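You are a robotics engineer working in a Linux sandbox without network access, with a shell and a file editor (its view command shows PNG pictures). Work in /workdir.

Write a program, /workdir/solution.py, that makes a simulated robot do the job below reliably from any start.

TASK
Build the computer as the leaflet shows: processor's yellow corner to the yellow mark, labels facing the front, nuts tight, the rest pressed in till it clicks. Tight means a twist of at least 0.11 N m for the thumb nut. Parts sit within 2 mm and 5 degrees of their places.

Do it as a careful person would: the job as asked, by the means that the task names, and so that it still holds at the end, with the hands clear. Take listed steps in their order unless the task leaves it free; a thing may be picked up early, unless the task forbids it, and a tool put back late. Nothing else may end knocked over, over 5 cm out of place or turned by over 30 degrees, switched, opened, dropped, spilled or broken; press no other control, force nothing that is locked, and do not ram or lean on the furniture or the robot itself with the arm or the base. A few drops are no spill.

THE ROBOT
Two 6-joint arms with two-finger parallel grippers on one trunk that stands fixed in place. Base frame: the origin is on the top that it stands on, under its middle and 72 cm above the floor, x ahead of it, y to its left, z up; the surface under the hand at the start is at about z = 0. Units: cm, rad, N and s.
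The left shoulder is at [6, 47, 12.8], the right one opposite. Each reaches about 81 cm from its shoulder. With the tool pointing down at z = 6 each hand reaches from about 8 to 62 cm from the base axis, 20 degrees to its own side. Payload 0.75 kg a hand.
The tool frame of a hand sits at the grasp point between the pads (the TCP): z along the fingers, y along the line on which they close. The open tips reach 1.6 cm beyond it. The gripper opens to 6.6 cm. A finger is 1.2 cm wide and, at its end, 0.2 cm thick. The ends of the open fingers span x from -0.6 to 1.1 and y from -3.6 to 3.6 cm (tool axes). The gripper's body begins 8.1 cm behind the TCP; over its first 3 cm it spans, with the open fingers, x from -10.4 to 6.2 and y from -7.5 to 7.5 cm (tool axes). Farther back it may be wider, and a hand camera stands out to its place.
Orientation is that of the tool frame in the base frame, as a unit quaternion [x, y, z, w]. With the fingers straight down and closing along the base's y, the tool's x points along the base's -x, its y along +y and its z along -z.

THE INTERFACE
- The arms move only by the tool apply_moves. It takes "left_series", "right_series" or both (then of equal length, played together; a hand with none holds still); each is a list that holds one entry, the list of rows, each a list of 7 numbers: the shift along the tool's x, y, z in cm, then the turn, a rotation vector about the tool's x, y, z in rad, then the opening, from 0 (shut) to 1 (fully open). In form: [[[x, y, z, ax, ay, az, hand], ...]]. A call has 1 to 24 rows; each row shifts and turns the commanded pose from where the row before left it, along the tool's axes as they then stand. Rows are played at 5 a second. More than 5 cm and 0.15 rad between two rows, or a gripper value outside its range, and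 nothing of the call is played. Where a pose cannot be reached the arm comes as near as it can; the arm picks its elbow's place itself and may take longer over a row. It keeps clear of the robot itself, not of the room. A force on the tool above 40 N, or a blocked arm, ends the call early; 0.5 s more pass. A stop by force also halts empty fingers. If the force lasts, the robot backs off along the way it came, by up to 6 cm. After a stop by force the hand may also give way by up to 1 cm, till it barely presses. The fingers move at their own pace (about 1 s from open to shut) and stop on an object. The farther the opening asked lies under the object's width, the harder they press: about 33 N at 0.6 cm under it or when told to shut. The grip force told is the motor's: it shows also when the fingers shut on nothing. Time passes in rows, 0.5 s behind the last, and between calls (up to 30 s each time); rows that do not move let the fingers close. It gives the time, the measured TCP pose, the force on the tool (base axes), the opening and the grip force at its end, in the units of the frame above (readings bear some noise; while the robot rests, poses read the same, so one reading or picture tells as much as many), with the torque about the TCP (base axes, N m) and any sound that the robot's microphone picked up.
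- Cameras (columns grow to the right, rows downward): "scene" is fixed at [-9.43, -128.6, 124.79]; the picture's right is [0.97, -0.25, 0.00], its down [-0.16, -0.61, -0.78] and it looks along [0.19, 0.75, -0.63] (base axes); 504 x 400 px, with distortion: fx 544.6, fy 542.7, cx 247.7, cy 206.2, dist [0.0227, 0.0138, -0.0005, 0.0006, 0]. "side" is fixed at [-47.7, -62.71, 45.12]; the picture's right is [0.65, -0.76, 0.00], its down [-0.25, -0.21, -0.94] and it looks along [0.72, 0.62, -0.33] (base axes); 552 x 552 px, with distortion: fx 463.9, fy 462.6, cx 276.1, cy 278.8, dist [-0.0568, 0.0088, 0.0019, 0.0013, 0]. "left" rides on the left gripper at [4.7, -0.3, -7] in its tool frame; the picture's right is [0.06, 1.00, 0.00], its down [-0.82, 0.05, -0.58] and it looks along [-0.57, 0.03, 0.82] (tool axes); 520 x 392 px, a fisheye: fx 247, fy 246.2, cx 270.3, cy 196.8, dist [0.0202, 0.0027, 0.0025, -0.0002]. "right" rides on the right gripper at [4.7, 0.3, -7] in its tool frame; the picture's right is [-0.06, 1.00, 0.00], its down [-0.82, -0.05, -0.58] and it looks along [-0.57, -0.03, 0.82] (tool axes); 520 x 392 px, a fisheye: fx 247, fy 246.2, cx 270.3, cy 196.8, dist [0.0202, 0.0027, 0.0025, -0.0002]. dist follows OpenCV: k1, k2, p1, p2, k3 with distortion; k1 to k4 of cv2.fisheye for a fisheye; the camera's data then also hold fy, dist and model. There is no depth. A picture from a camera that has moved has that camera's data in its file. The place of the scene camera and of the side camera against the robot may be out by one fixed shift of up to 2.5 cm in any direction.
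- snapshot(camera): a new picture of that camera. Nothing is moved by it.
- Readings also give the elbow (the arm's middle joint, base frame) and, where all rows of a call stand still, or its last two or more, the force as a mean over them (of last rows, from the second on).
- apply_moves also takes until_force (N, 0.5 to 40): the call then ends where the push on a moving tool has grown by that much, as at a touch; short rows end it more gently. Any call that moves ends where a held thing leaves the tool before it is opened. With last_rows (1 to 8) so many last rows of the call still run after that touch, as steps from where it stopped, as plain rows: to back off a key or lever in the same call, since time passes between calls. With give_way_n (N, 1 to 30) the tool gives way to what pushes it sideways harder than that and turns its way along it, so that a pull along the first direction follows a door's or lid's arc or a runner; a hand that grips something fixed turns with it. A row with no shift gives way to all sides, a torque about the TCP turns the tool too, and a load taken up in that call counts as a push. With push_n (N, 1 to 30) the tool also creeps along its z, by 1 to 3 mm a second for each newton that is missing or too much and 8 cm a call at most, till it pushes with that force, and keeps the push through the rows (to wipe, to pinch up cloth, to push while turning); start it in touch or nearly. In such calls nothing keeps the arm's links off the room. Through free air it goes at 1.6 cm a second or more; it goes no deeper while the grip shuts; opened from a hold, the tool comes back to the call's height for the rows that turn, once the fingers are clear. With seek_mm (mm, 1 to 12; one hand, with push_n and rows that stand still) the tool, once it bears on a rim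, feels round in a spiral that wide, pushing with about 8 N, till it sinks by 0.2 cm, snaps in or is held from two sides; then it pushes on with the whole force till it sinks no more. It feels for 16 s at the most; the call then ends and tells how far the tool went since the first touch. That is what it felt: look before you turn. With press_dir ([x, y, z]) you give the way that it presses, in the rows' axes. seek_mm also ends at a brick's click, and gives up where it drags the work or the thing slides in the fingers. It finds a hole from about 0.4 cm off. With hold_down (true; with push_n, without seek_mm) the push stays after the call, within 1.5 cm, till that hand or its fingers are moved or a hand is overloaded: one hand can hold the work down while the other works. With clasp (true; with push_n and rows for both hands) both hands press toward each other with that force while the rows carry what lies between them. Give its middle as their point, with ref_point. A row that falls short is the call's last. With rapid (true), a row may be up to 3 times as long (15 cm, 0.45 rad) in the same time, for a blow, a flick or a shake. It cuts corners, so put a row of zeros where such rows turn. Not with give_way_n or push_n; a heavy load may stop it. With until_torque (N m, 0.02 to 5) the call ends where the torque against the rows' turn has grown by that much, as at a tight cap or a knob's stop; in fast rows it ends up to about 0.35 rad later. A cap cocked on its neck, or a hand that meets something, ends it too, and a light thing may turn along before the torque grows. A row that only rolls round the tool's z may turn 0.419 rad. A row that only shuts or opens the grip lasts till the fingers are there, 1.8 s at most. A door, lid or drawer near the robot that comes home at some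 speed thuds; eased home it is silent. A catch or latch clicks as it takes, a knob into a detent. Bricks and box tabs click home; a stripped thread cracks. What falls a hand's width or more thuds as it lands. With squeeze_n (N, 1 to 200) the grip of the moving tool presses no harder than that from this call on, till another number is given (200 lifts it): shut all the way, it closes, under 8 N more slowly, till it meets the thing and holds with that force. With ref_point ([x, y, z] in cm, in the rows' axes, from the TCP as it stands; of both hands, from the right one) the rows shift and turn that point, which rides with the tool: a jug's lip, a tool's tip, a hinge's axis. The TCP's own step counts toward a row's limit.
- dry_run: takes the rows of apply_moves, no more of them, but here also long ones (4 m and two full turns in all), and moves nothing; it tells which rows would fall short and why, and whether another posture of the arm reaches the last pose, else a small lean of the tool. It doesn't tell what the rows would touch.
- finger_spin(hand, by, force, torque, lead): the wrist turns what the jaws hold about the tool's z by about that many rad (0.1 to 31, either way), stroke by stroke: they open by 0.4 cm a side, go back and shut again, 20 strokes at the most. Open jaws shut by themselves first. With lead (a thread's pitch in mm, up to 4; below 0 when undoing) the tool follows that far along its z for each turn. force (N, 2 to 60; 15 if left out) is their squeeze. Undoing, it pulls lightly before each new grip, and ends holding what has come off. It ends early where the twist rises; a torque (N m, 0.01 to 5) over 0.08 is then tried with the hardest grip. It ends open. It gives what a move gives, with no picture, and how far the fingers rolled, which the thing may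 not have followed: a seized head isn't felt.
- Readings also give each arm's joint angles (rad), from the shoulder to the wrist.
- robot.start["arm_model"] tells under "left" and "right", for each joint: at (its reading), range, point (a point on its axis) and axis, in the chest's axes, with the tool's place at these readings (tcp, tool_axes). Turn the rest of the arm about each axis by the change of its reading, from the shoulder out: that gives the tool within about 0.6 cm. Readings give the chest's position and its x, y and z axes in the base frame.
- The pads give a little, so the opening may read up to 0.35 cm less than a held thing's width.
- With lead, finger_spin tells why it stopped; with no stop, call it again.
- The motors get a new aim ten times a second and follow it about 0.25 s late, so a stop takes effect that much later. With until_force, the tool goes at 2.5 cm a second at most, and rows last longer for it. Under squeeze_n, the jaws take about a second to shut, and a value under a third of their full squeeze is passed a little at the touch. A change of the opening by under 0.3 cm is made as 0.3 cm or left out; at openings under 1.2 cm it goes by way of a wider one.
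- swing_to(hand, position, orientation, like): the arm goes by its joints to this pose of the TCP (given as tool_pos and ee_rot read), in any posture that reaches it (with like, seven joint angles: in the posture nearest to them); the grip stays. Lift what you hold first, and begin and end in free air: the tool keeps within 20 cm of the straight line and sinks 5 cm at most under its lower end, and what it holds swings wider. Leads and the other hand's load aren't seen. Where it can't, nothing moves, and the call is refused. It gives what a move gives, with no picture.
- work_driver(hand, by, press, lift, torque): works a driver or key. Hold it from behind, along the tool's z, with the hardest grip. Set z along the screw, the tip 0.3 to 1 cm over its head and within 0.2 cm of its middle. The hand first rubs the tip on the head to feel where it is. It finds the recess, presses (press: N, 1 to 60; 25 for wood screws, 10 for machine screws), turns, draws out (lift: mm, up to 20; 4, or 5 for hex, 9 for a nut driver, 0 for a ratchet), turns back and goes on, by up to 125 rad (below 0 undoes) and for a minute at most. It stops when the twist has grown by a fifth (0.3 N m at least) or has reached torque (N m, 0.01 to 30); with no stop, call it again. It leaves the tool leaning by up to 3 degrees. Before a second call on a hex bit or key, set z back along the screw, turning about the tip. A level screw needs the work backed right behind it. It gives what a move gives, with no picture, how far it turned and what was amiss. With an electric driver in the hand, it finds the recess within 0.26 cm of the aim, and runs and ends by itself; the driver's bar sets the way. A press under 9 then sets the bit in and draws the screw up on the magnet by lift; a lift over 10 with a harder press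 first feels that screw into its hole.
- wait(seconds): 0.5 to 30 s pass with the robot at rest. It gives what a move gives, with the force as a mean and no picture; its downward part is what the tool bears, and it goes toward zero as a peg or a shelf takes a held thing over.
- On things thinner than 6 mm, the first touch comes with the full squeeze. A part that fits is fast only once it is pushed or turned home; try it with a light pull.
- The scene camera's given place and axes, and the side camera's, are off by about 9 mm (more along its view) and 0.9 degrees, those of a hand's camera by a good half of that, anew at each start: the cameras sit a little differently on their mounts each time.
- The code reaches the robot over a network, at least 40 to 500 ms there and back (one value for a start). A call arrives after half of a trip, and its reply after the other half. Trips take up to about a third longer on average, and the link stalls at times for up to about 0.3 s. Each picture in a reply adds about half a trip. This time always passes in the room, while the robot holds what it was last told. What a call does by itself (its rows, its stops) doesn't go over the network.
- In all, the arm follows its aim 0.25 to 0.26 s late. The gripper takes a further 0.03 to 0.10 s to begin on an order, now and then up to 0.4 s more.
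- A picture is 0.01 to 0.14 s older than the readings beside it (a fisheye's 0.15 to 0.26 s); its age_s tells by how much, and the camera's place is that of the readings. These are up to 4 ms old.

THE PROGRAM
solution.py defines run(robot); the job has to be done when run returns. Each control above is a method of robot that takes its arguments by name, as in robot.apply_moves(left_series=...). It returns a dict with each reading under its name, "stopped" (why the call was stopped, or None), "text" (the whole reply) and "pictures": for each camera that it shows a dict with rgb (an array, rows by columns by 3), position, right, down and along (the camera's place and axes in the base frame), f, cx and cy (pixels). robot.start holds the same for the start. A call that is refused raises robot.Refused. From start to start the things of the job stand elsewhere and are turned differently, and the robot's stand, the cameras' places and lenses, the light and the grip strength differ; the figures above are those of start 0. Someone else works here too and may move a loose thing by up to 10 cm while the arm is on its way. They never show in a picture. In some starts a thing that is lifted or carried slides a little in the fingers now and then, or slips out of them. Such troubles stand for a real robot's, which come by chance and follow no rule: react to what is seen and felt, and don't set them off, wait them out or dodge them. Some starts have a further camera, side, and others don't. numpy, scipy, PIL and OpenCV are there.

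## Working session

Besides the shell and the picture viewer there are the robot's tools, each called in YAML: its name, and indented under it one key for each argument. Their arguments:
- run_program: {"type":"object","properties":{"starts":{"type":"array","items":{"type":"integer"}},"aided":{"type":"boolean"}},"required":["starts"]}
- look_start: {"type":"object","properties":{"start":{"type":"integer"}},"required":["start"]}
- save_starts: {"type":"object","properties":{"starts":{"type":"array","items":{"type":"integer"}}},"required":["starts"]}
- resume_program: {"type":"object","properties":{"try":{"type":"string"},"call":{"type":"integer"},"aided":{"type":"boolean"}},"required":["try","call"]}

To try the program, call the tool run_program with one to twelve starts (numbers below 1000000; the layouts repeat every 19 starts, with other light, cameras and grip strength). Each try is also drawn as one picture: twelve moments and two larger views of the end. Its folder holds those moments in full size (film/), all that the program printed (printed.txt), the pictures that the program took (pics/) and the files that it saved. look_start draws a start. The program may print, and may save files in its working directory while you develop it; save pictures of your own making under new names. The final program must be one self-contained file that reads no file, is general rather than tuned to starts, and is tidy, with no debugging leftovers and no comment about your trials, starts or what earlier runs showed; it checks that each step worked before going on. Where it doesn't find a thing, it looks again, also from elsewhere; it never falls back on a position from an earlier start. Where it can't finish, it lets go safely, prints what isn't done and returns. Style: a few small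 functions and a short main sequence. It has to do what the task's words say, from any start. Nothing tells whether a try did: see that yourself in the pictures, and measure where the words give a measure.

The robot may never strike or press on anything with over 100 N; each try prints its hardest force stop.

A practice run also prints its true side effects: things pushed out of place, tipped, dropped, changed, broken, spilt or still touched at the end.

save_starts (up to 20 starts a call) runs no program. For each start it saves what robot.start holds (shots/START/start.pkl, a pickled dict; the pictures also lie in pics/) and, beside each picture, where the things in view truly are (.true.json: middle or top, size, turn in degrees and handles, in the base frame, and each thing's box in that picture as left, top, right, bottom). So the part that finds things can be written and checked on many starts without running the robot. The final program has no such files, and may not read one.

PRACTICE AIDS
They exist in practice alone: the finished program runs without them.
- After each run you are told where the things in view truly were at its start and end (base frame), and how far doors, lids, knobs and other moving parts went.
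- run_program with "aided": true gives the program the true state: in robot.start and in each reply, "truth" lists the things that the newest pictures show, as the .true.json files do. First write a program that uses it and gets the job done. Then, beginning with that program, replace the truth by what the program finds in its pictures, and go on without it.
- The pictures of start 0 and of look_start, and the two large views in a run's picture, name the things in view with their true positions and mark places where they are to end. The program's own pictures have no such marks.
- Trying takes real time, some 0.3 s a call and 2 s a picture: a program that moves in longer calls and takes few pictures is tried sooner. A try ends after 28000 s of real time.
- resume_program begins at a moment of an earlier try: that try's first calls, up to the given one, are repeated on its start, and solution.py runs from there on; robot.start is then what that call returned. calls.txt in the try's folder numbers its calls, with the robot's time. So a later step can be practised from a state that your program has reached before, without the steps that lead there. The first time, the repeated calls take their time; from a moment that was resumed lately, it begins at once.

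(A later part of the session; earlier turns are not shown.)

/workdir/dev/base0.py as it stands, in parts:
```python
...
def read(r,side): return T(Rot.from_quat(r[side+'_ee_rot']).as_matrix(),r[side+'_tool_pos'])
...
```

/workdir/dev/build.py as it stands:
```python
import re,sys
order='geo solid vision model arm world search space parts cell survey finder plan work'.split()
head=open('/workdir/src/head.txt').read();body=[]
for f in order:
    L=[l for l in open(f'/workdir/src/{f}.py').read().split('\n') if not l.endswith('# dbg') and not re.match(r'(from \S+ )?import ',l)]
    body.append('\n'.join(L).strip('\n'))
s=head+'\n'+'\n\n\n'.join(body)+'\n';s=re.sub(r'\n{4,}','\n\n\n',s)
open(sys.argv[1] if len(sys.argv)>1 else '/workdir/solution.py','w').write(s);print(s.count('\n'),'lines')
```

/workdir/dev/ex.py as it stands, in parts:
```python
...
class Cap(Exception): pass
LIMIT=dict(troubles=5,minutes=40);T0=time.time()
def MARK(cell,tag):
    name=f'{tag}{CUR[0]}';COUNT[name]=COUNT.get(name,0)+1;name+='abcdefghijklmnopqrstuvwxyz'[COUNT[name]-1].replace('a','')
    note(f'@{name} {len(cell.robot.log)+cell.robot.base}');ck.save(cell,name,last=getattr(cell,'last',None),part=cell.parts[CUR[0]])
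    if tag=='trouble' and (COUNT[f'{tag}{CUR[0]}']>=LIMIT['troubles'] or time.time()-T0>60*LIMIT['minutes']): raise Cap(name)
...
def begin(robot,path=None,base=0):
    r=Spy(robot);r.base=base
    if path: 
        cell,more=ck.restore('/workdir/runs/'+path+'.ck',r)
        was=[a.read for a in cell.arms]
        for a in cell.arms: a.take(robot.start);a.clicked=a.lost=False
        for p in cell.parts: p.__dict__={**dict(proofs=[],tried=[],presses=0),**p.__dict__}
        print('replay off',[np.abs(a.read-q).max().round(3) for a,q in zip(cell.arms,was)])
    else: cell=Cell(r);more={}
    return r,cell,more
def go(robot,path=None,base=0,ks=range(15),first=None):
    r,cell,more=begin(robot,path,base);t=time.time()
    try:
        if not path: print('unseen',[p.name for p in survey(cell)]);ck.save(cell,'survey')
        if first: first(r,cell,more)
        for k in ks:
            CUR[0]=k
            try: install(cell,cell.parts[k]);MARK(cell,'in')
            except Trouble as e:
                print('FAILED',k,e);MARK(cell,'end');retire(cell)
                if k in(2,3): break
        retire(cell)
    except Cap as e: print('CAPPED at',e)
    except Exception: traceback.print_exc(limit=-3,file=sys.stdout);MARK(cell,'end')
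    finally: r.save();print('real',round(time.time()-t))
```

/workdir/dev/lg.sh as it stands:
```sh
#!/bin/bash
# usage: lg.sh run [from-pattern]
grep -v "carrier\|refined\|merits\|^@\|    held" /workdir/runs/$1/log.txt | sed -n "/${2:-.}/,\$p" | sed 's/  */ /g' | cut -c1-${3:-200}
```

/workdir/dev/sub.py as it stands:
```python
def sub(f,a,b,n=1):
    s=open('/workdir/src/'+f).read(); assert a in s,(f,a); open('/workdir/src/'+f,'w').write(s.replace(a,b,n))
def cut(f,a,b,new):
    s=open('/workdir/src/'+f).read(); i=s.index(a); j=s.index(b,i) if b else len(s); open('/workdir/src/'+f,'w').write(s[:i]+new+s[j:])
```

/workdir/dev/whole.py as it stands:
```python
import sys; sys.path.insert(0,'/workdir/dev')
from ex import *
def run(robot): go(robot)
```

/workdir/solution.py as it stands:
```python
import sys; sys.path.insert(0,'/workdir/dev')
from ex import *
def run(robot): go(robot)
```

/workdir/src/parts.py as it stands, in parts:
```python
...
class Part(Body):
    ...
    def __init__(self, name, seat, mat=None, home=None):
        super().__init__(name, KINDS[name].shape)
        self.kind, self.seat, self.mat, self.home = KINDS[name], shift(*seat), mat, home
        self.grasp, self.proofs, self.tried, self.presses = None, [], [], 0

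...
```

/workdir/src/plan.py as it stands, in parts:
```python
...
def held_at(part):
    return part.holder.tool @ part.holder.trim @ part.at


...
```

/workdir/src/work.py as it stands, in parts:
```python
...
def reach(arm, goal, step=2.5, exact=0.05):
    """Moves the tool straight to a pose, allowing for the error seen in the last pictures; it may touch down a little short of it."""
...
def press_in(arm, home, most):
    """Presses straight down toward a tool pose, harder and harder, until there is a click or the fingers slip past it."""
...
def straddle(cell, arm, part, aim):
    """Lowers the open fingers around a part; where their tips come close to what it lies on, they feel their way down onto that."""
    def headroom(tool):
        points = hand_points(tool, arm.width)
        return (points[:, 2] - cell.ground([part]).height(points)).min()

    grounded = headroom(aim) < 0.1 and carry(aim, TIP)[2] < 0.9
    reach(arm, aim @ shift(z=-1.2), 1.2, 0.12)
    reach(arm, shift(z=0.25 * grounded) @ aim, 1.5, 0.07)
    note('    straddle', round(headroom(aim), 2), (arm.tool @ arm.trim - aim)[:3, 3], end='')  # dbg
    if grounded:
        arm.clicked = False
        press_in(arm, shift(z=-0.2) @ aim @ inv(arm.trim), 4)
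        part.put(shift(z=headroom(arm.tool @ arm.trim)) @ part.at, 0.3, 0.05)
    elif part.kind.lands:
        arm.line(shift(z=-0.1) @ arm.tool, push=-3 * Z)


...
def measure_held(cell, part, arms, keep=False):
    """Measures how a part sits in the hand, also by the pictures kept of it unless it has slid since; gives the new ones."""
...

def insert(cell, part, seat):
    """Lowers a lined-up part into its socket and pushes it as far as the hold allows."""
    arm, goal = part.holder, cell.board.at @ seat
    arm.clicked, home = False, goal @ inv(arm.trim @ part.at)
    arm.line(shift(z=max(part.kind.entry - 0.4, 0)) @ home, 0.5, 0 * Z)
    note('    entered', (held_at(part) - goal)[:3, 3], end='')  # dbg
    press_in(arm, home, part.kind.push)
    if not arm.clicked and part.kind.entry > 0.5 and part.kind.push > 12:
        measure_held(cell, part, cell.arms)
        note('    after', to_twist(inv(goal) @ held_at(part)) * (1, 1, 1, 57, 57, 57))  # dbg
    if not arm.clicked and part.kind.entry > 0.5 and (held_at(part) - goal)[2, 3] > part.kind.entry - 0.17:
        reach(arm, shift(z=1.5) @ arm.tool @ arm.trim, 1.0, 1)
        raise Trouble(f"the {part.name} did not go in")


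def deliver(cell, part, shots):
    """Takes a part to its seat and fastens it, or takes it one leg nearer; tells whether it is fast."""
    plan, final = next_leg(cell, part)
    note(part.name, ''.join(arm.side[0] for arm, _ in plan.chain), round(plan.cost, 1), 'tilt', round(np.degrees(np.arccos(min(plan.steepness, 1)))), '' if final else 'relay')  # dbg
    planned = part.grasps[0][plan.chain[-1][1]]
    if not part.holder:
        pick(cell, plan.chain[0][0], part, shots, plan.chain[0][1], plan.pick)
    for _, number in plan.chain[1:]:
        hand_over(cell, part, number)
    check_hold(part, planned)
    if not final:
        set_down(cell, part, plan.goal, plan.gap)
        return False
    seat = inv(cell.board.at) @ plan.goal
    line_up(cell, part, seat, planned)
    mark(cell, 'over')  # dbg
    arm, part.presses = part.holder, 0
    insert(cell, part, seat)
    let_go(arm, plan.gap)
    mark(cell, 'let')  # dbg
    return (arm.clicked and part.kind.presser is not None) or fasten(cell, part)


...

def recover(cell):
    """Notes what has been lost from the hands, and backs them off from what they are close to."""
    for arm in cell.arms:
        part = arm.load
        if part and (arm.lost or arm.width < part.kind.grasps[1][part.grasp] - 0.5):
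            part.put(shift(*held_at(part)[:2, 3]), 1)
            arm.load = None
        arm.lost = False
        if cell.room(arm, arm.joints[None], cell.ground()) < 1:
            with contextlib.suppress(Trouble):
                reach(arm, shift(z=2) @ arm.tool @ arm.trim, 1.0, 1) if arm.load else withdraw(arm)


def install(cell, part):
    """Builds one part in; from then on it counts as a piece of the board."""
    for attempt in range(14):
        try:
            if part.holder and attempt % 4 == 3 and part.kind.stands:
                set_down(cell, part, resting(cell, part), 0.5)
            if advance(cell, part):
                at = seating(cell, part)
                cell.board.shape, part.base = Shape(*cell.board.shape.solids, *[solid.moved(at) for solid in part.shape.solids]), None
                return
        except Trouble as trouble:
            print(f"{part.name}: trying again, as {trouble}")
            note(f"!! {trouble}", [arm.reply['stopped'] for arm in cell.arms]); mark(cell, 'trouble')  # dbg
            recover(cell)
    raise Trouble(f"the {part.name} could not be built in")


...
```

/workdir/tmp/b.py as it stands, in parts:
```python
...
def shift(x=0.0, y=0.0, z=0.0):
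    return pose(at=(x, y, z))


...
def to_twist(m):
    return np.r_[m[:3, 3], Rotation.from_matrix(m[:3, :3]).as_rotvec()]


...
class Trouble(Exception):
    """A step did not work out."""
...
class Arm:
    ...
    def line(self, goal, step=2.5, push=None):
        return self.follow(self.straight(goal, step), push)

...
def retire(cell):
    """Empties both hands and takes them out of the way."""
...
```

```bash
cd /workdir; for r in $(ls runs | awk -F_ '$1>=41'); do [ -f runs/$r/log.txt ] && { dev/lg.sh $r . 600 | sed 's/\[ /[/g; s/ \]/]/g' | awk -v r=$r '/^[a-z]/{m=$1} /entered/{n=split($0,a,/\] /); print m, substr(r,1,3) substr(r,10), a[1] "]", a[n-1] "]", a[n]} /after/{print m, substr(r,1,3) substr(r,10), $0}' ; }; done | grep -v "^thumb\|^memory" | sort -s -k1,1 | cut -c1-120
```

```text
beeper 0425  entered [-0.03 0.13 0.03] 12N [0.03 0.1 -0.06] 
beeper 04420  entered [-0.03 -0.05 0.27] 12N [-0.02 -0.02 0.26] 
beeper 04421  entered [0. 0.03 0.04] 12N [0.01 0.05 0.03] 
beeper 04622  entered [-0.01 -0.06 0.11] 12N [0.02 -0.08 -0.01] CLICK 
beeper 04623  entered [0.05 0.01 0.25] 12N [-0.02 0.07 0.09] 
beeper 05024  entered [-0.01 -0.05 0.04] 8N [-0.03 -0.07 -0.09] CLICK 
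beeper 05025  entered [-0.02 0.02 0.02] 12N [-0.01 0.01 0.01] 
beeper 05127  entered [0.05 -0.15 0.03] 12N [0.03 -0.13 0.01] 
beeper 05128  entered [-0.04 -0.1 0.11] 12N [-0.03 -0.1 0.08] 
coin 04420  entered [-0.03 -0. 0.31]] ]  entered [-0.03 -0. 0.31]
coin 04421  entered [-0.03 -0.06 0.19]] ]  entered [-0.03 -0.06 0.19]
coin 04622  entered [0. -0.08 0.33]] ]  entered [0. -0.08 0.33]
coin 04623  entered [0.01 -0.03 0.25]] ]  entered [0.01 -0.03 0.25]
coin 05024  entered [0.02 -0. 0.3]] ]  entered [0.02 -0. 0.3]
coin 05025  entered [0.01 0.04 0.38]] ]  entered [0.01 0.04 0.38]
coin 05128  entered [0.04 -0.04 0.21]] ]  entered [0.04 -0.04 0.21]
drive 04114  entered [0.02 -0.13 1.86] 20N [0.02 -0.04 0.06] CLICK 
drive 04114  entered [-0.05 -0. 1.84] 16N [-0.11 -0.03 -0.15] CLICK 
drive 0415  entered [0.02 0.06 2.06] 20N [0.09 -0.06 -0.01] CLICK 
drive 0415  entered [-0. -0.09 1.91] 20N [0.03 -0.07 -0.03] CLICK 
drive 04622  entered [0.06 -0.05 1.8] 20N [0.07 -0.01 0.01] CLICK 
drive 04622  entered [-0.06 0.05 1.95] 24N [-0.11 -0.06 -0.03] CLICK 
drive 04623  entered [-0.01 0.02 2.02] 24N [0.03 -0.06 -0.02] CLICK 
drive 04623  entered [-0.09 0.04 1.79] 20N [-0.04 -0. 0.06] CLICK 
fan 0425  entered [-0.1 -0.06 0.13] 24N [-0.13 -0.04 0.01] CLICK 
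fan 04622  entered [0.05 0.05 0.17] 16N [0.04 0.08 -0.03] CLICK 
fan 04623  entered [-0.08 0.1 0.17] 24N [-0.09 0.13 0.01] CLICK 
fan 05128  entered [-0.1 0.11 0.16] 20N [-0.06 0.09 0.02] CLICK 
graphics 04114  entered [-0.02 0.02 0.54] 12N [-0.04 -0.01 -0.] CLICK 
graphics 0415  entered [-0.07 -0.02 0.34] 4N [-0.04 0. 0.06] CLICK 
graphics 04622  entered [-0.04 -0. 0.5] 12N [0.01 -0.04 0.04] CLICK 
graphics 04623  entered [-0.02 -0. 0.55] 8N [0.01 -0.01 0.03] CLICK 
heat 0425  entered [-0.1 -0.17 0.56] 0N [-0.02 -0.02 0.58] 
heat 0426  entered [-0.43 0.27 1.72] 0N [-0.38 0.21 1.68] 
heat 04420  entered [-0.07 -0.1 0.39] 0N [-0.03 0.01 -0.04] 
heat 04421  entered [-0.05 -0.03 0.87] 0N [-0.06 -0.02 0.72] 
heat 04622  entered [-0.03 -0.01 0.84] 0N [0.01 0.08 0.85] 
heat 04622  entered [-0.11 -0.11 0.77] 0N [0.08 0.09 0.85] 
heat 04623  entered [-0.09 0.06 0.96] 0N [-0.06 0.06 0.71] 
heat 05128  entered [-0.05 -0.12 0.39] 4N [-0.06 0.05 -0.07] 
network 04114  entered [-0.02 -0.01 0.55] 4N [-0.03 -0.02 0.07] CLICK 
network 0415  entered [0.15 0.06 0.54] 8N [0.16 0.04 0.06] CLICK 
network 04622  entered [-0.05 -0.03 0.46] 12N [-0.04 -0.02 0.11] CLICK 
network 04623  entered [0.13 -0.04 0.53] 8N [0.13 -0.03 0.07] CLICK 
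network 05024  entered [-0.08 0.06 0.34] 4N [-0.03 0.1 0.12] CLICK 
network 05025  entered [0.02 -0.1 0.63] 20N [-0.11 0.07 0.05] CLICK 
processor 0425  entered [-0.04 -0.02 -0.02] 4N [0.05 0.08 -0.04] 
processor 0426  entered [-0.01 0.02 0.09] 4N [-0.02 -0.02 -0.07] 
processor 04420  entered [-0.05 -0.1 0.11] 4N [0.02 -0.02 -0.02] 
processor 04421  entered [0.03 0.1 0.11] 4N [0.02 0.06 0.07] 
processor 04622  entered [0.07 0.16 0.46] 4N [0.02 0.01 -0.02] 
processor 04623  entered [-0.04 0.02 -0.] 4N [-0.02 -0.01 -0.02] 
processor 05024  entered [0.16 0.18 0.39] 4N [0.03 0.03 -0.05] 
processor 05025  entered [0.02 0.01 -0.04] 4N [0.04 0.04 -0.06] 
processor 05128  entered [0.01 0.03 0.09] 4N [0.02 0.01 -0.04] 
```

```bash
cd /workdir/dev; python t14.py 051_start28 268 302 right 2>&1 | cut -c1-150; grep -n "processor r" -A8 ../runs/051_start28/log.txt | cut -c1-200 | head -24; cat t14.py
```

```text
268 3 [-0.12 -0.06 -0.13 -0.  ]  [ 26.35 -18.88   4.96] [ 284 1848 1271] [0 0 0] 0.01 3.3 
269 21 [-6.62 -1.68 -0.45 -1.35]  [ 28.28 -24.68   6.12] [ 108 2039 1150] [ 8  7 -2] 0.08 3.3 
270 3 [-0.07  0.13  0.14  0.  ]  [ 28.31 -24.67   6.13] [ 108 2039 1148] [-3 -2 -2] -0.06 6.6 
271 1 [0 0 0 0] s [ 28.32 -24.67   6.15] [ 108 2039 1148] [-2 -2 -2] -0.05 6.6 
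273 3 [-0.01  0.03  0.03  0.  ]  [ 28.33 -24.66   6.16] [ 108 2037 1148] [ 0 -1  0] 0.04 3.3 
274 3 [ 0.11 -0.12  2.43 -0.01]  [ 27.94 -24.57   4.19] [ 141 2072 1087] [1 1 4] 0.09 3.3 
275 2 [-0.06 -0.02  1.2   0.01]  [ 27.79 -24.69   3.2 ] [ 159 2087 1056] [ 1  0 10] 0.14 3.3 
276 2 [ 0.02  0.22 -0.45 -0.  ]  [ 27.89 -24.51   3.19] [ 159 2089 1044] [6 3 5] 0.16 3.3 
277 2 [ 0.09 -0.1   0.08 -0.01]  [ 27.88 -24.5    3.19] [ 157 2091 1044] [5 3 4] -0.01 3.3 
278 2 [ 0.05 -0.08  0.12 -0.01]  [ 27.87 -24.5    3.2 ] [ 157 2091 1044] [1 1 4] -0.15 3.3 
279 2 [-0.12 -0.08  0.52  0.  ]  [ 27.56 -24.51   2.78] [ 164 2100 1031] [2 1 5] 0.03 3.32 
280 3 [ 0.04  0.13 -0.2  -0.01]  [ 27.5  -24.49   2.77] [ 164 2100 1033] [0 0 5] 0.21 2.4 
281 3 [ 0.01  0.03 -0.04 -0.  ]  [ 27.49 -24.49   2.77] [ 164 2100 1033] [1 0 1] 0.03 3.59 
282 4 [ 0.    0.34 -4.29 -0.01]  [ 28.02 -24.35   6.25] [ 105 2039 1150] [ 0  1 -7] -0.14 3.59 
283 3 [ 0.15 -0.08  0.47 -0.  ]  [ 28.02 -24.36   6.33] [ 105 2035 1155] [-2 -1 -1] 0.03 6.6 
284 12 [ 3.93 -2.13  0.44 -1.01]  [ 24.83 -27.51   5.98] [-185 2400  820] [ 7  6 -2] 0.16 6.6 
285 1 [0 0 0 0] s [ 24.82 -27.52   5.97] [-185 2400  820] [ 6  5 -2] 0.11 6.6 
287 16 [-8.43 -0.21 -3.1  -0.85]  [ 26.94 -17.86   7.19] [ 447 1627 1616] [ -4 -11   0] 0.01 6.6 
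288 1 [0 0 0 0] s [ 26.93 -17.84   7.21] [ 447 1625 1616] [ -4 -10  -1] 0.04 6.6 
290 3 [ 0.18 -0.02 -0.18  0.  ]  [ 26.94 -17.8    7.23] [ 449 1623 1618] [-1  1 -1] -0.02 3.3 
291 18 [ 3.93  3.49  3.29 -1.33]  [ 27.38 -24.32   6.2 ] [  96 2053 1147] [ 8  8 -2] 0.12 3.3 
292 3 [ 0.12 -0.1   0.16 -0.  ]  [ 27.42 -24.36   6.19] [  94 2054 1145] [ 0  0 -3] -0.07 6.6 
293 1 [0 0 0 0] s [ 27.43 -24.35   6.2 ] [  94 2054 1145] [ 0  0 -3] -0.03 6.6 
295 3 [ 0.02 -0.02  0.03 -0.  ]  [ 27.43 -24.35   6.21] [  94 2054 1145] [3 3 0] 0.0 3.3 
296 3 [-0.31  0.12  2.42  0.01]  [ 26.78 -24.36   4.44] [ 120 2091 1087] [2 0 4] 0.17 3.3 
297 2 [ 0.34 -0.54 -0.43  0.  ]  [ 26.84 -24.16   4.3 ] [ 126 2091 1080] [-5 -5  0] 0.09 3.3 
298 2 [-0.26  0.51  1.61 -0.  ]  [ 26.7  -24.27   3.29] [ 138 2114 1038] [ 3  2 10] 0.05 3.3 
299 2 [0.03 0.12 0.32 0.  ]  [ 26.71 -24.25   3.27] [ 138 2114 1035] [ 1 -1 20] 0.06 3.3 
300 3 [ 0.15 -0.15 -0.5   0.  ]  [ 26.75 -24.19   3.32] [ 136 2114 1031] [ 1 -1  7] 0.04 2.79 
301 6 [-0.68 -0.53 -4.96 -0.  ]  [ 26.79 -24.03   7.33] [  59 2056 1162] [ 1  1 -8] -0.08 2.79 
43:processor r 0.8 tilt 10 
44-    refined ['154/178', '113/122', '198/213']
45-    straddle 0.83 [0.06 0.06 0.02]    width 2.4
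46-!! the processor was missed [None, None]
47-@trouble2 282
48-    merits [308, 289]
49-    refined ['129/160', '145/169']
50:processor r 1.1 tilt 10 
51-    refined ['125/162', '146/169', '156/196']
52-    straddle 0.89 [ 0.   -0.07 -0.01]    held 108 149 [-0.   -0.02  0.23] [-0.88 -0.13 -0.01]
53-    carrier board 933 0.68
54-  lined 1 [-0.03  0.    0.18] [ 0.  -0.1  0. ]
55-@over2 317
56-    entered [0.01 0.03 0.09]  0N [ 0.01 -0.   -0.03]    0N [ 0.01  0.01 -0.03]    4N [ 0.02  0.01 -0.04]  
57-@let2 324
58-    refined ['182/192', '119/123']
from lab import *
np.set_printoptions(linewidth=250,suppress=True,precision=2)
D=pickle.load(open('/workdir/runs/'+sys.argv[1]+'/data.pkl','rb'));a,b=map(int,sys.argv[2:4]);s=sys.argv[4]
for i in range(a,b):
    n,k,r=D['log'][i-1]
    if 't' not in r: continue
    rows=np.array(k.get(s+'_series',[[[0]*7]])[0]);J=np.array(r[s+'_joint angles'])
    print(i,len(rows),rows.sum(0)[[0,1,2,5]],''.join(a[0] for a in k if 'series' not in a),np.array(r[s+'_tool_pos']),(J[[1,3,5]]*1e3).round().astype(int),np.array(r[s+'_contact_force']).round().astype(int),r[s+'_wrist_torque'][2],r[s+'_grip_width'],(r['stopped'] or '')[14:60])
```

```bash
cd /workdir/dev; cat > e.py <<'E'
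from sub import *
sub('work.py','''    reach(arm, shift(z=0.25 * grounded) @ aim, 1.5, 0.07)
''','''    reach(arm, shift(z=0.25 if grounded else -0.05) @ aim, 1.5, 0.07)
''')
sub('work.py','''    elif part.kind.lands:
        arm.line(shift(z=-0.1) @ arm.tool, push=-3 * Z)
''','''    elif part.kind.lands and (arm.tool @ arm.trim - aim)[2, 3] > 0.04:
        reach(arm, shift(z=-0.1) @ aim, 1.5, 0.07)
''')
cut('work.py','def insert(','def deliver(','''def insert(cell, part, seat):
    """Lowers a lined-up part into its socket and pushes it as far as the hold allows; takes it back if it stands on the rim."""
    arm, entry = part.holder, part.kind.entry
    arm.clicked, home = False, cell.board.at @ seat @ inv(arm.trim @ part.at)
    for attempt in range(4):
        if attempt:
            reach(arm, shift(z=entry + 0.35) @ home @ arm.trim, 1.0)
        arm.line(shift(z=max(entry - 0.4, 0)) @ home, 0.5, 0 * Z)
        note('    entered', (arm.tool - home)[:3, 3], end='')  # dbg
        if arm.clicked or entry < 0.5 or np.hypot(*(arm.tool - home)[:2, 3]) < 0.14 + 0.02 * attempt:
            break
    press_in(arm, home, part.kind.push)
    if arm.clicked or entry < 0.5:
        return
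    if part.kind.push > 12:
        measure_held(cell, part, cell.arms)
    off = to_twist(inv(cell.board.at @ seat) @ held_at(part))
    part.kind.push > 12 and note('    after', off * (1, 1, 1, 57, 57, 57))  # dbg
    if off[2] > entry - 0.17 or (part.shape is MEMORY and off[2] > 0.25 and (part.setbacks < 1 or abs(off[0]) > 0.13 or off[2] > 0.6)):
        reach(arm, shift(z=1.5) @ arm.tool @ arm.trim, 1.0, 1)
        raise Trouble(f"the {part.name} did not go in")


''')
sub('work.py','''    for attempt in range(14):
        try:
            if part.holder and attempt % 4 == 3 and part.kind.stands:''','''    for _ in range(14):
        try:
            if part.holder and part.setbacks % 4 == 3 and part.kind.stands:''')
sub('work.py','''            recover(cell)
''','''            part.setbacks += 1
            recover(cell)
''')
sub('parts.py','self.grasp, self.proofs, self.tried, self.presses = None, [], [], 0','self.grasp, self.proofs, self.tried, self.presses, self.setbacks = None, [], [], 0, 0')
E
python e.py; sed -i 's/dict(proofs=\[\],tried=\[\],presses=0)/dict(proofs=[],tried=[],presses=0,setbacks=0)/' ex.py; cat sub.py; cat hook.py
```

```text
def sub(f,a,b,n=1):
    s=open('/workdir/src/'+f).read(); assert a in s,(f,a); open('/workdir/src/'+f,'w').write(s.replace(a,b,n))
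def cut(f,a,b,new):
    s=open('/workdir/src/'+f).read(); i=s.index(a); j=s.index(b,i) if b else len(s); open('/workdir/src/'+f,'w').write(s[:i]+new+s[j:])
import pickle, sys, time, os
sys.path.insert(0,'/workdir/src'); sys.path.insert(0,'/workdir/dev')
class Spy:
    """robot wrapper that logs all calls (development only)"""
    def __init__(s,robot): s._r=robot; s.start=robot.start; s.Refused=robot.Refused; s.log=[]; s.last=robot.start; s.shots=[]; s.tag=''; s.base=0
    def __getattr__(s,name):
        def f(**k):
            if len(s.log)>2600: raise RuntimeError('too many calls')
            r=getattr(s._r,name)(**k)
            lean={a:b for a,b in r.items() if a!='pictures'}
            if 't' in r: s.last=lean
            s.log.append((name,k,lean))
            for c,p in r.get('pictures',{}).items(): s.shots.append(dict(pic=p,side=c,tag=s.tag,read=s.last,truth=r.get('truth'),call=len(s.log)))
            return r
        return f
    def save(s): pickle.dump(dict(log=s.log,shots=s.shots,start=s.start),open('data.pkl','wb'))
```

```bash
cd /workdir/dev; python - <<'E'
s=open('ex.py').read()
s=s.replace("""            except Trouble as e:
                print('FAILED',k,e);MARK(cell,'end');retire(cell)
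                if k in(2,3): break""","""            except (Trouble,Cap) as e:
                print('FAILED',k,e);MARK(cell,'end');recover(cell);retire(cell)
                if k in(2,3) or time.time()-T0>60*LIMIT['minutes'] or any(a.load for a in cell.arms): break""").replace('minutes=40','minutes=30')
open('ex.py','w').write(s)
E
cp whole.py ../solution.py; python build.py /workdir/tmp/b.py && python chk.py /workdir/tmp/b.py; nproc
```

```text
2075 lines
unused ['run'] ['__builtins__', '__doc__', 'run']
twice []
2
```

run_program:
  starts: [29,30,31,32]

```text
start 29: the program ran to its end; ended at 1708 s after 842 calls; force stops 2, the hardest at 43 N; side effects: none; picture: runs/052_start29/film.png
truly, at the start (base frame, cm): processor middle [30.9, -19.4, 1.5], turned -20.0 degrees; heat sink middle [52.6, -28.9, 1.8], turned -45.0 degrees; thumb nut middle [37.1, -18.5, 2.6], turned -100.0 degrees; thumb nut middle [36.5, -22.0, 2.6], turned -100.0 degrees; thumb nut middle [35.9, -25.4, 2.6], turned -100.0 degrees; thumb nut middle [32.9, -38.1, 1.0], turned -130.0 degrees; cooling fan middle [27.8, -31.7, 1.4], turned 151.0 degrees; memory stick middle [31.3, 36.2, 2.3], turned -33.0 degrees; memory stick middle [28.9, 32.4, 2.3], turned -33.0 degrees; graphics card middle [36.8, 44.7, 4.1], turned -123.0 degrees; network card middle [28.6, 42.2, 1.0], turned 158.0 degrees; disk drive middle [38.5, -33.5, 5.6], turned -100.0 degrees; disk drive middle [43.0, -34.3, 5.6], turned -100.0 degrees; coin cell middle [29.9, -24.1, 1.5], turned -100.0 degrees; beeper middle [13.7, -27.8, 0.6], turned 64.0 degrees; parts holder middle [37.1, -27.2, 1.3], turned -100.0 degrees
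truly, at the end (base frame, cm): processor middle [24.1, -1.5, 2.9], turned -41.0 degrees; heat sink middle [24.1, -1.4, 4.8], turned -41.0 degrees; thumb nut middle [37.1, -18.5, 2.6], turned -100.0 degrees; thumb nut middle [36.5, -22.0, 2.6], turned -100.0 degrees; thumb nut middle [18.5, -0.6, 5.6], turned 127.0 degrees; thumb nut middle [29.6, -2.3, 5.9], turned 72.0 degrees; cooling fan middle [27.8, -31.7, 1.4], turned 151.0 degrees; memory stick middle [31.3, 36.2, 2.3], turned -33.0 degrees; memory stick middle [28.9, 32.4, 2.3], turned -33.0 degrees; graphics card middle [36.8, 44.7, 4.1], turned -123.0 degrees; network card middle [28.6, 42.2, 1.0], turned 158.0 degrees; disk drive middle [38.4, -33.5, 5.6], turned -100.0 degrees; disk drive middle [43.0, -34.3, 5.6], turned -100.0 degrees; coin cell middle [9.6, 0.1, 2.4], turned 23.0 degrees; beeper middle [10.9, -2.9, 2.8], turned -51.0 degrees; card holder middle [32.8, 38.5, 1.3], turned -123.0 degrees
unseen []
thumb nut: trying again, as the right hand was held up
thumb nut: trying again, as the thumb nut was missed
thumb nut: trying again, as the thumb nut was missed
thumb nut: trying again, as the thumb nut was missed
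thumb nut: trying again, as the thumb nut is not where it was
thumb nut: trying again, as the left arm was stopped: stopped in row 3 (left hand): the force on the tool passed its limit at 40 N (the readings are from after the stop); the commanded pose is now the measured one
FAILED 5 trouble5e
real 741

start 30: the program ran to its end; ended at 3226 s after 1691 calls; force stops 0; side effects: none; picture: runs/052_start30/film.png
truly, at the start (base frame, cm): processor middle [21.2, -18.5, 1.5], turned -11.0 degrees; heat sink middle [43.5, -27.0, 1.8], turned -63.0 degrees; thumb nut middle [27.3, -15.7, 1.5], turned -37.0 degrees; thumb nut middle [27.2, -20.2, 2.6], turned -91.0 degrees; thumb nut middle [27.1, -23.7, 2.6], turned -91.0 degrees; thumb nut middle [27.0, -27.2, 2.6], turned -91.0 degrees; cooling fan middle [10.3, 5.2, 0.8], turned -104.0 degrees; memory stick middle [31.7, 32.9, 2.3], turned -27.0 degrees; memory stick middle [29.7, 28.9, 2.3], turned -27.0 degrees; graphics card middle [36.2, 42.0, 4.1], turned -117.0 degrees; network card middle [30.8, 39.9, 2.9], turned -94.0 degrees; disk drive middle [30.9, -31.3, 5.6], turned -91.0 degrees; disk drive middle [35.5, -31.4, 5.6], turned -91.0 degrees; coin cell middle [21.0, -23.3, 1.5], turned -91.0 degrees; beeper middle [17.3, -42.0, 0.6], turned -127.0 degrees; mainboard frame middle [33.8, 4.0, 2.5], turned -90.0 degrees
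truly, at the end (base frame, cm): processor middle [36.5, 2.3, 2.5], turned -90.0 degrees; heat sink middle [36.6, 2.4, 4.4], turned -90.0 degrees; thumb nut middle [39.5, 7.0, 5.3], turned -8.0 degrees; thumb nut middle [33.5, -2.4, 5.3], turned 119.0 degrees; thumb nut middle [33.5, 7.0, 5.3], turned 38.0 degrees; thumb nut middle [39.5, -2.4, 5.3], turned -12.0 degrees; cooling fan middle [36.6, 2.4, 6.5], turned 0.0 degrees; memory stick middle [26.9, 2.7, 3.9], turned -90.0 degrees; memory stick middle [29.1, 2.7, 3.9], turned -90.0 degrees; graphics card middle [36.8, 12.1, 5.9], turned -90.0 degrees; network card middle [40.5, 16.0, 5.5], turned -90.0 degrees; disk drive middle [30.7, -9.4, 6.6], turned -90.0 degrees; disk drive middle [38.7, -9.4, 6.6], turned -90.0 degrees; coin cell middle [28.2, 14.3, 2.4], turned 161.0 degrees; card holder middle [32.9, 35.4, 1.3], turned -117.0 degrees; parts holder middle [28.7, -25.2, 1.3], turned -92.0 degrees
unseen []
thumb nut: trying again, as the thumb nut was missed
thumb nut: trying again, as the thumb nut was missed
thumb nut: trying again, as the thumb nut was missed
thumb nut: trying again, as the thumb nut was not found
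thumb nut: trying again, as the thumb nut was not found
FAILED 5 trouble5e
real 1396

start 31: the program ran to its end; ended at 1492 s after 881 calls; force stops 0; side effects: none; picture: runs/052_start31/film.png
truly, at the start (base frame, cm): processor middle [28.2, -18.7, 1.5], turned -8.0 degrees; heat sink middle [25.1, -43.2, 1.7], turned 26.0 degrees; thumb nut middle [34.4, -15.2, 1.5], turned 58.0 degrees; thumb nut middle [34.2, -20.0, 2.6], turned -88.0 degrees; thumb nut middle [34.4, -23.5, 2.6], turned -88.0 degrees; thumb nut middle [34.5, -27.0, 2.6], turned -88.0 degrees; cooling fan middle [9.2, -29.5, 0.8], turned 159.0 degrees; memory stick middle [38.1, 35.6, 2.3], turned -8.0 degrees; memory stick middle [37.4, 31.2, 2.3], turned -8.0 degrees; graphics card middle [39.5, 45.7, 4.1], turned -98.0 degrees; network card middle [15.8, 19.3, 0.4], turned 160.0 degrees; disk drive middle [38.7, -30.8, 5.6], turned -88.0 degrees; disk drive middle [43.3, -30.6, 5.6], turned -88.0 degrees; coin cell middle [28.3, -23.5, 1.5], turned -88.0 degrees; beeper middle [52.1, -38.3, 0.6], turned 45.0 degrees; mainboard frame middle [33.8, 4.0, 2.5], turned -90.0 degrees
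truly, at the end (base frame, cm): processor middle [35.4, 4.8, 2.5], turned -90.0 degrees; heat sink middle [35.6, 4.9, 4.4], turned -90.0 degrees; thumb nut middle [15.0, 1.0, 2.0], turned -44.0 degrees; thumb nut middle [32.4, 0.1, 5.3], turned 107.0 degrees; thumb nut middle [32.5, 9.5, 5.3], turned -127.0 degrees; thumb nut middle [38.4, 0.0, 5.3], turned -86.0 degrees; cooling fan middle [9.2, -29.5, 0.8], turned 159.0 degrees; memory stick middle [38.1, 35.6, 2.3], turned -8.0 degrees; memory stick middle [37.4, 31.2, 2.3], turned -8.0 degrees; graphics card middle [39.5, 45.7, 4.1], turned -98.0 degrees; network card middle [15.8, 19.3, 0.4], turned 160.0 degrees; disk drive middle [38.6, -30.9, 5.6], turned -87.0 degrees; disk drive middle [43.2, -30.7, 5.6], turned -87.0 degrees; coin cell middle [27.1, 16.8, 2.4], turned -148.0 degrees; beeper middle [25.7, 13.8, 2.6], turned 150.0 degrees; mainboard frame middle [33.7, 4.1, 2.5], turned -90.0 degrees
unseen []
  r = _umath_linalg.det(a, signature=signature)
Traceback (most recent call last):
  File "scipy/spatial/transform/_rotation.pyx", line 1159, in scipy.spatial.transform._rotation.Rotation.from_matrix
numpy.linalg.LinAlgError: SVD did not converge
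real 723

start 32: the program ran to its end; ended at 2554 s after 1381 calls; force stops 0; side effects: none; picture: runs/052_start32/film.png
truly, at the start (base frame, cm): processor middle [20.3, -19.3, 1.5], turned -10.0 degrees; heat sink middle [34.0, -21.8, 2.3], turned -87.0 degrees; thumb nut middle [26.3, -17.3, 2.6], turned -90.0 degrees; thumb nut middle [26.3, -20.8, 2.6], turned -90.0 degrees; thumb nut middle [26.3, -24.3, 2.6], turned -90.0 degrees; thumb nut middle [26.3, -27.8, 2.6], turned -90.0 degrees; cooling fan middle [35.0, -45.5, 0.8], turned 108.0 degrees; memory stick middle [29.0, 30.2, 2.3], turned -6.0 degrees; memory stick middle [28.5, 25.7, 2.3], turned -6.0 degrees; graphics card middle [30.1, 40.2, 4.1], turned -96.0 degrees; network card middle [27.5, 45.8, 0.5], turned 147.0 degrees; disk drive middle [30.3, -31.8, 5.6], turned -90.0 degrees; disk drive middle [34.9, -31.8, 5.6], turned -90.0 degrees; coin cell middle [20.2, -24.1, 1.5], turned -90.0 degrees; beeper middle [25.7, -40.8, 0.6], turned -36.0 degrees; mainboard frame middle [33.8, 4.0, 2.5], turned -90.0 degrees
truly, at the end (base frame, cm): processor middle [35.3, 4.6, 2.5], turned -90.0 degrees; heat sink middle [35.3, 4.5, 4.4], turned 90.0 degrees; thumb nut middle [38.4, 9.3, 5.3], turned 40.0 degrees; thumb nut middle [32.4, -0.1, 5.3], turned -59.0 degrees; thumb nut middle [32.4, 9.3, 5.3], turned 18.0 degrees; thumb nut middle [38.4, -0.1, 5.3], turned -11.0 degrees; cooling fan middle [35.3, 4.5, 6.5], turned 0.0 degrees; memory stick middle [25.8, 4.9, 4.0], turned -90.0 degrees; memory stick middle [28.0, 5.0, 3.9], turned -90.0 degrees; graphics card middle [35.6, 14.3, 5.9], turned -90.0 degrees; network card middle [27.4, 45.9, 0.5], turned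 147.0 degrees; disk drive middle [29.6, -7.1, 6.6], turned -90.0 degrees; disk drive middle [37.6, -7.1, 6.6], turned -90.0 degrees; coin cell middle [27.0, 16.6, 2.4], turned 15.0 degrees; beeper middle [25.6, 13.6, 2.6], turned -66.0 degrees; card holder middle [29.1, 33.1, 1.3], turned -97.0 degrees
unseen []
network card: trying again, as no way to hold the network card
network card: trying again, as no way to hold the network card
network card: trying again, as no way to hold the network card
network card: trying again, as no way to hold the network card
network card: trying again, as no way to hold the network card
FAILED 11 trouble11e
real 1195
```

```bash
cd /workdir; dev/lg.sh 052_start29 . 250; cat runs/052_start29/ck.txt | tr '\n' ';'
```

```text
 dot [1. 0.3] [0. 0. 1.]
beeper r 3.7 tilt 20 
 lined 5 [-0.01 -0.01 -0. ] [ 0. -0.1 -0.3]
 entered [-0.03 -0.12 0.07] 0N [ 0. -0.05 0.06] 4N [-0.03 -0.07 0.06] 8N [-0.05 -0.12 0.06] 12N [ 0.01 -0.05 0.06] 
 0N [-0.01 -0.08 0.06] 4N [-0.05 -0.12 -0.03] CLICK 
coin cell r 3.1 tilt 0 relay
coin cell l 11.2 tilt 0 
 straddle -0.06 [ 0.04 -0.06 0.28] 0N [0.12 0.1 0.38] 4N [0.1 0.11 0.34] 
 lined 2 [-0.04 0.03 0.07] [ 0.1 0. -0.1]
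 entered [0. 0.06 0.28]
 0N [-0.03 -0.01 0.21] 4N [-0.02 -0.06 0.19] 8N [-0.1 0.02 0.1 ] CLICK 
processor r 0.6 tilt 10 
 lined 1 [-0.04 -0.04 -0.06] [ 0.3 -0.1 -0. ]
 entered [0.04 0.08 0.23] 0N [0.04 0.08 0.23] 4N [-0.01 -0.03 0.06] 4N [0.04 0.04 0.08] 
 seen [0. 0.03 1.1 ]
heat sink r 0.9 tilt 20 
 lined 2 [ 0.01 -0.04 0.13] [-0.1 0.1 -0.1]
 entered [-0.1 0.01 0.92] 0N [0.05 0. 1.03] 4N [-0.13 -0.08 0.48] 4N [-0.1 -0.09 0.21] 4N [-0.1 -0.09 -0.04] 4N [ 0.04 0.01 -0.02] 
 seen [ 0.02 -0.13 1.88]
thumb nut r 9.3 tilt 70 relay
 ## ['stopped in row 2 (right hand): the force on the tool passed its limit at 43 N (the readings are from after the stop); the commanded pose is now the measured one'] [ 31.09 -39.66 2.09] [-0.09 -0.13 2.62 0.93 0.6 1.79]
 blocked [0.06 0.06 0.1 ] [-0.08 -0.07 0.1 ] stopped in row 2 (right hand): the force on the tool passed its limit at 43 N (the readings are from after the stop); the commanded pose is now the measured one
!! the right hand was held up [None, None]
thumb nut r 8.3 tilt 70 relay
 straddle 0.09 [-0.01 -0.01 0.2 ] 0N [-0.01 0.04 0.23] 0N [0.02 0.02 0.23] 4N [0.02 0.01 0.21] 
thumb nut l 0.3 tilt 10 
 lined 1 [-0.02 -0.01 -0.07] [-0. 0.1 -0.3]
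 entered [0.02 0.05 0.47] 0N [0.02 0.04 0.47] 4N [0.02 0.03 0.47] 8N [0.02 0.04 0.46] 
 lean 3.1 j3 0.77
 0 2.8 -0.06 1 2.8 -0.27 2 2.8 -0.33 3 2.8 -0.40 4 2.8 -0.52 5 2.8 -0.05 6 1.2 -0.18 twists [0.02 0.06 0.1 0.11 0.08 0.2 0.16 0.17 0.1 ] 1.64
 twists [0.17 0.18 0.16 0.13 0.05 0.08 0.16 0.19 0.13] 1.64
thumb nut r 1.3 tilt 20 
 lined 4 [ 0.04 -0.08 0.16] [-0.1 -0.1 0.3]
 entered [-0.05 0.06 0.42] 0N [-0.05 0.06 0.42] 4N [-0.05 0.06 0.43] 8N [-0.04 0.05 0.41] 
 lean 0.1 j3 1.5
 0 2.8 -0.09 1 2.8 -0.10 2 2.8 -0.11 3 2.8 0.02 4 2.8 0.16 5 2.8 -0.22 ## ['stopped in row 2 (left hand): the held thing left the tool; the commanded pose is now the measured one'] [32.8 9.32 8.48] [-0.97 0.4 1.5 0.04 1.17 2.83]
 6 2.8 0.24 ## ['stopped in row 3 (left hand): the held thing left the tool; the commanded pose is now the measured one'] [32.1 10.15 8.19] [-0.97 0.41 1.51 0.02 1.22 -2.85]
!! the thumb nut was missed [None, None]
 lean 0.1 j3 1.48
 ## ['stopped in row 3 (left hand): the held thing left the tool; the commanded pose is now the measured one'] [32.19 10.11 8.34] [-0.97 0.41 1.49 0.03 1.23 -2.85]
 ## ['stopped in row 3 (left hand): the held thing left the tool; the commanded pose is now the measured one'] [33.19 10.12 8.25] [-0.96 0.41 1.49 0.04 1.21 -1.95]
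 0 -2.0 -0.27!! the thumb nut was missed [None, None]
 lean 0.0 j3 1.49
 ## ['stopped in row 3 (left hand): the held thing left the tool; the commanded pose is now the measured one'] [32.24 9.93 8.5 ] [-0.97 0.41 1.49 0.02 1.23 -2.85]
!! the thumb nut was missed [None, None]
 seen [ 0.24 0.39 16.18]
thumb nut l 0.1 tilt 10 
!! the thumb nut is not where it was [None, None]
 seen [1.27 0.03 0.12]
thumb nut l 0.0 tilt 0 
 straddle 0.39 [-0.05 -0.01 -0.18] ## off left [-0.24 0.23 -2.15] [-0.79 -0.35 -4.34 -2.48 -1.45 -0.01]
 ## off left [-0.11 0.13 -1.52] [ -0.79 -29.96 -13.44 -2.81 5.02 -0.01]
 ## ['stopped in row 3 (left hand): the force on the tool passed its limit at 40 N (the readings are from after the stop); the commanded pose is now the measured one'] [32.7 8.31 9.34] [-0.98 0.48 1.34 0.01 1.35 0.29]
 ## off left [-0.21 -1.28 -0.6 ] [0. 0. 0. 0. 0. 0.]
!! the left arm was stopped: stopped in row 3 (left hand): the force on the tool passed its limit at 40 N (the readings are from after the stop); the commanded pose is now the measured one ['stopped in row 3 (left hand): the force on the tool passed 
 ## off left [-0.24 0.24 -1.33] [0. 0. 0. 0. 0. 0.]
 ## ['stopped in row 21 (left hand): the held thing left the tool; the commanded pose is now the measured one'] [15.71 -0.91 10.7 ] [-1.39 0.51 1.25 0.02 1.36 -1.84]
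 ## off left [-0.57 -0.07 4.07] [0. 0. 0. 0. 0. 0.]
 blocked [0.39 0.14 0.14] [-0.76 -0.34 0.15] None
survey 87;over0 149;let0 157;in0 172;over1 253;let1 257;in1 273;over2 310;let2 317;in2 325;over3 364;let3 373;in3 382;trouble4 407;over4 482;let4 489;in4 571;over5 632;let5 639;trouble5 721;trouble5b 768;trouble5c 796;trouble5d 808;trouble5e 829;end5 829;
```

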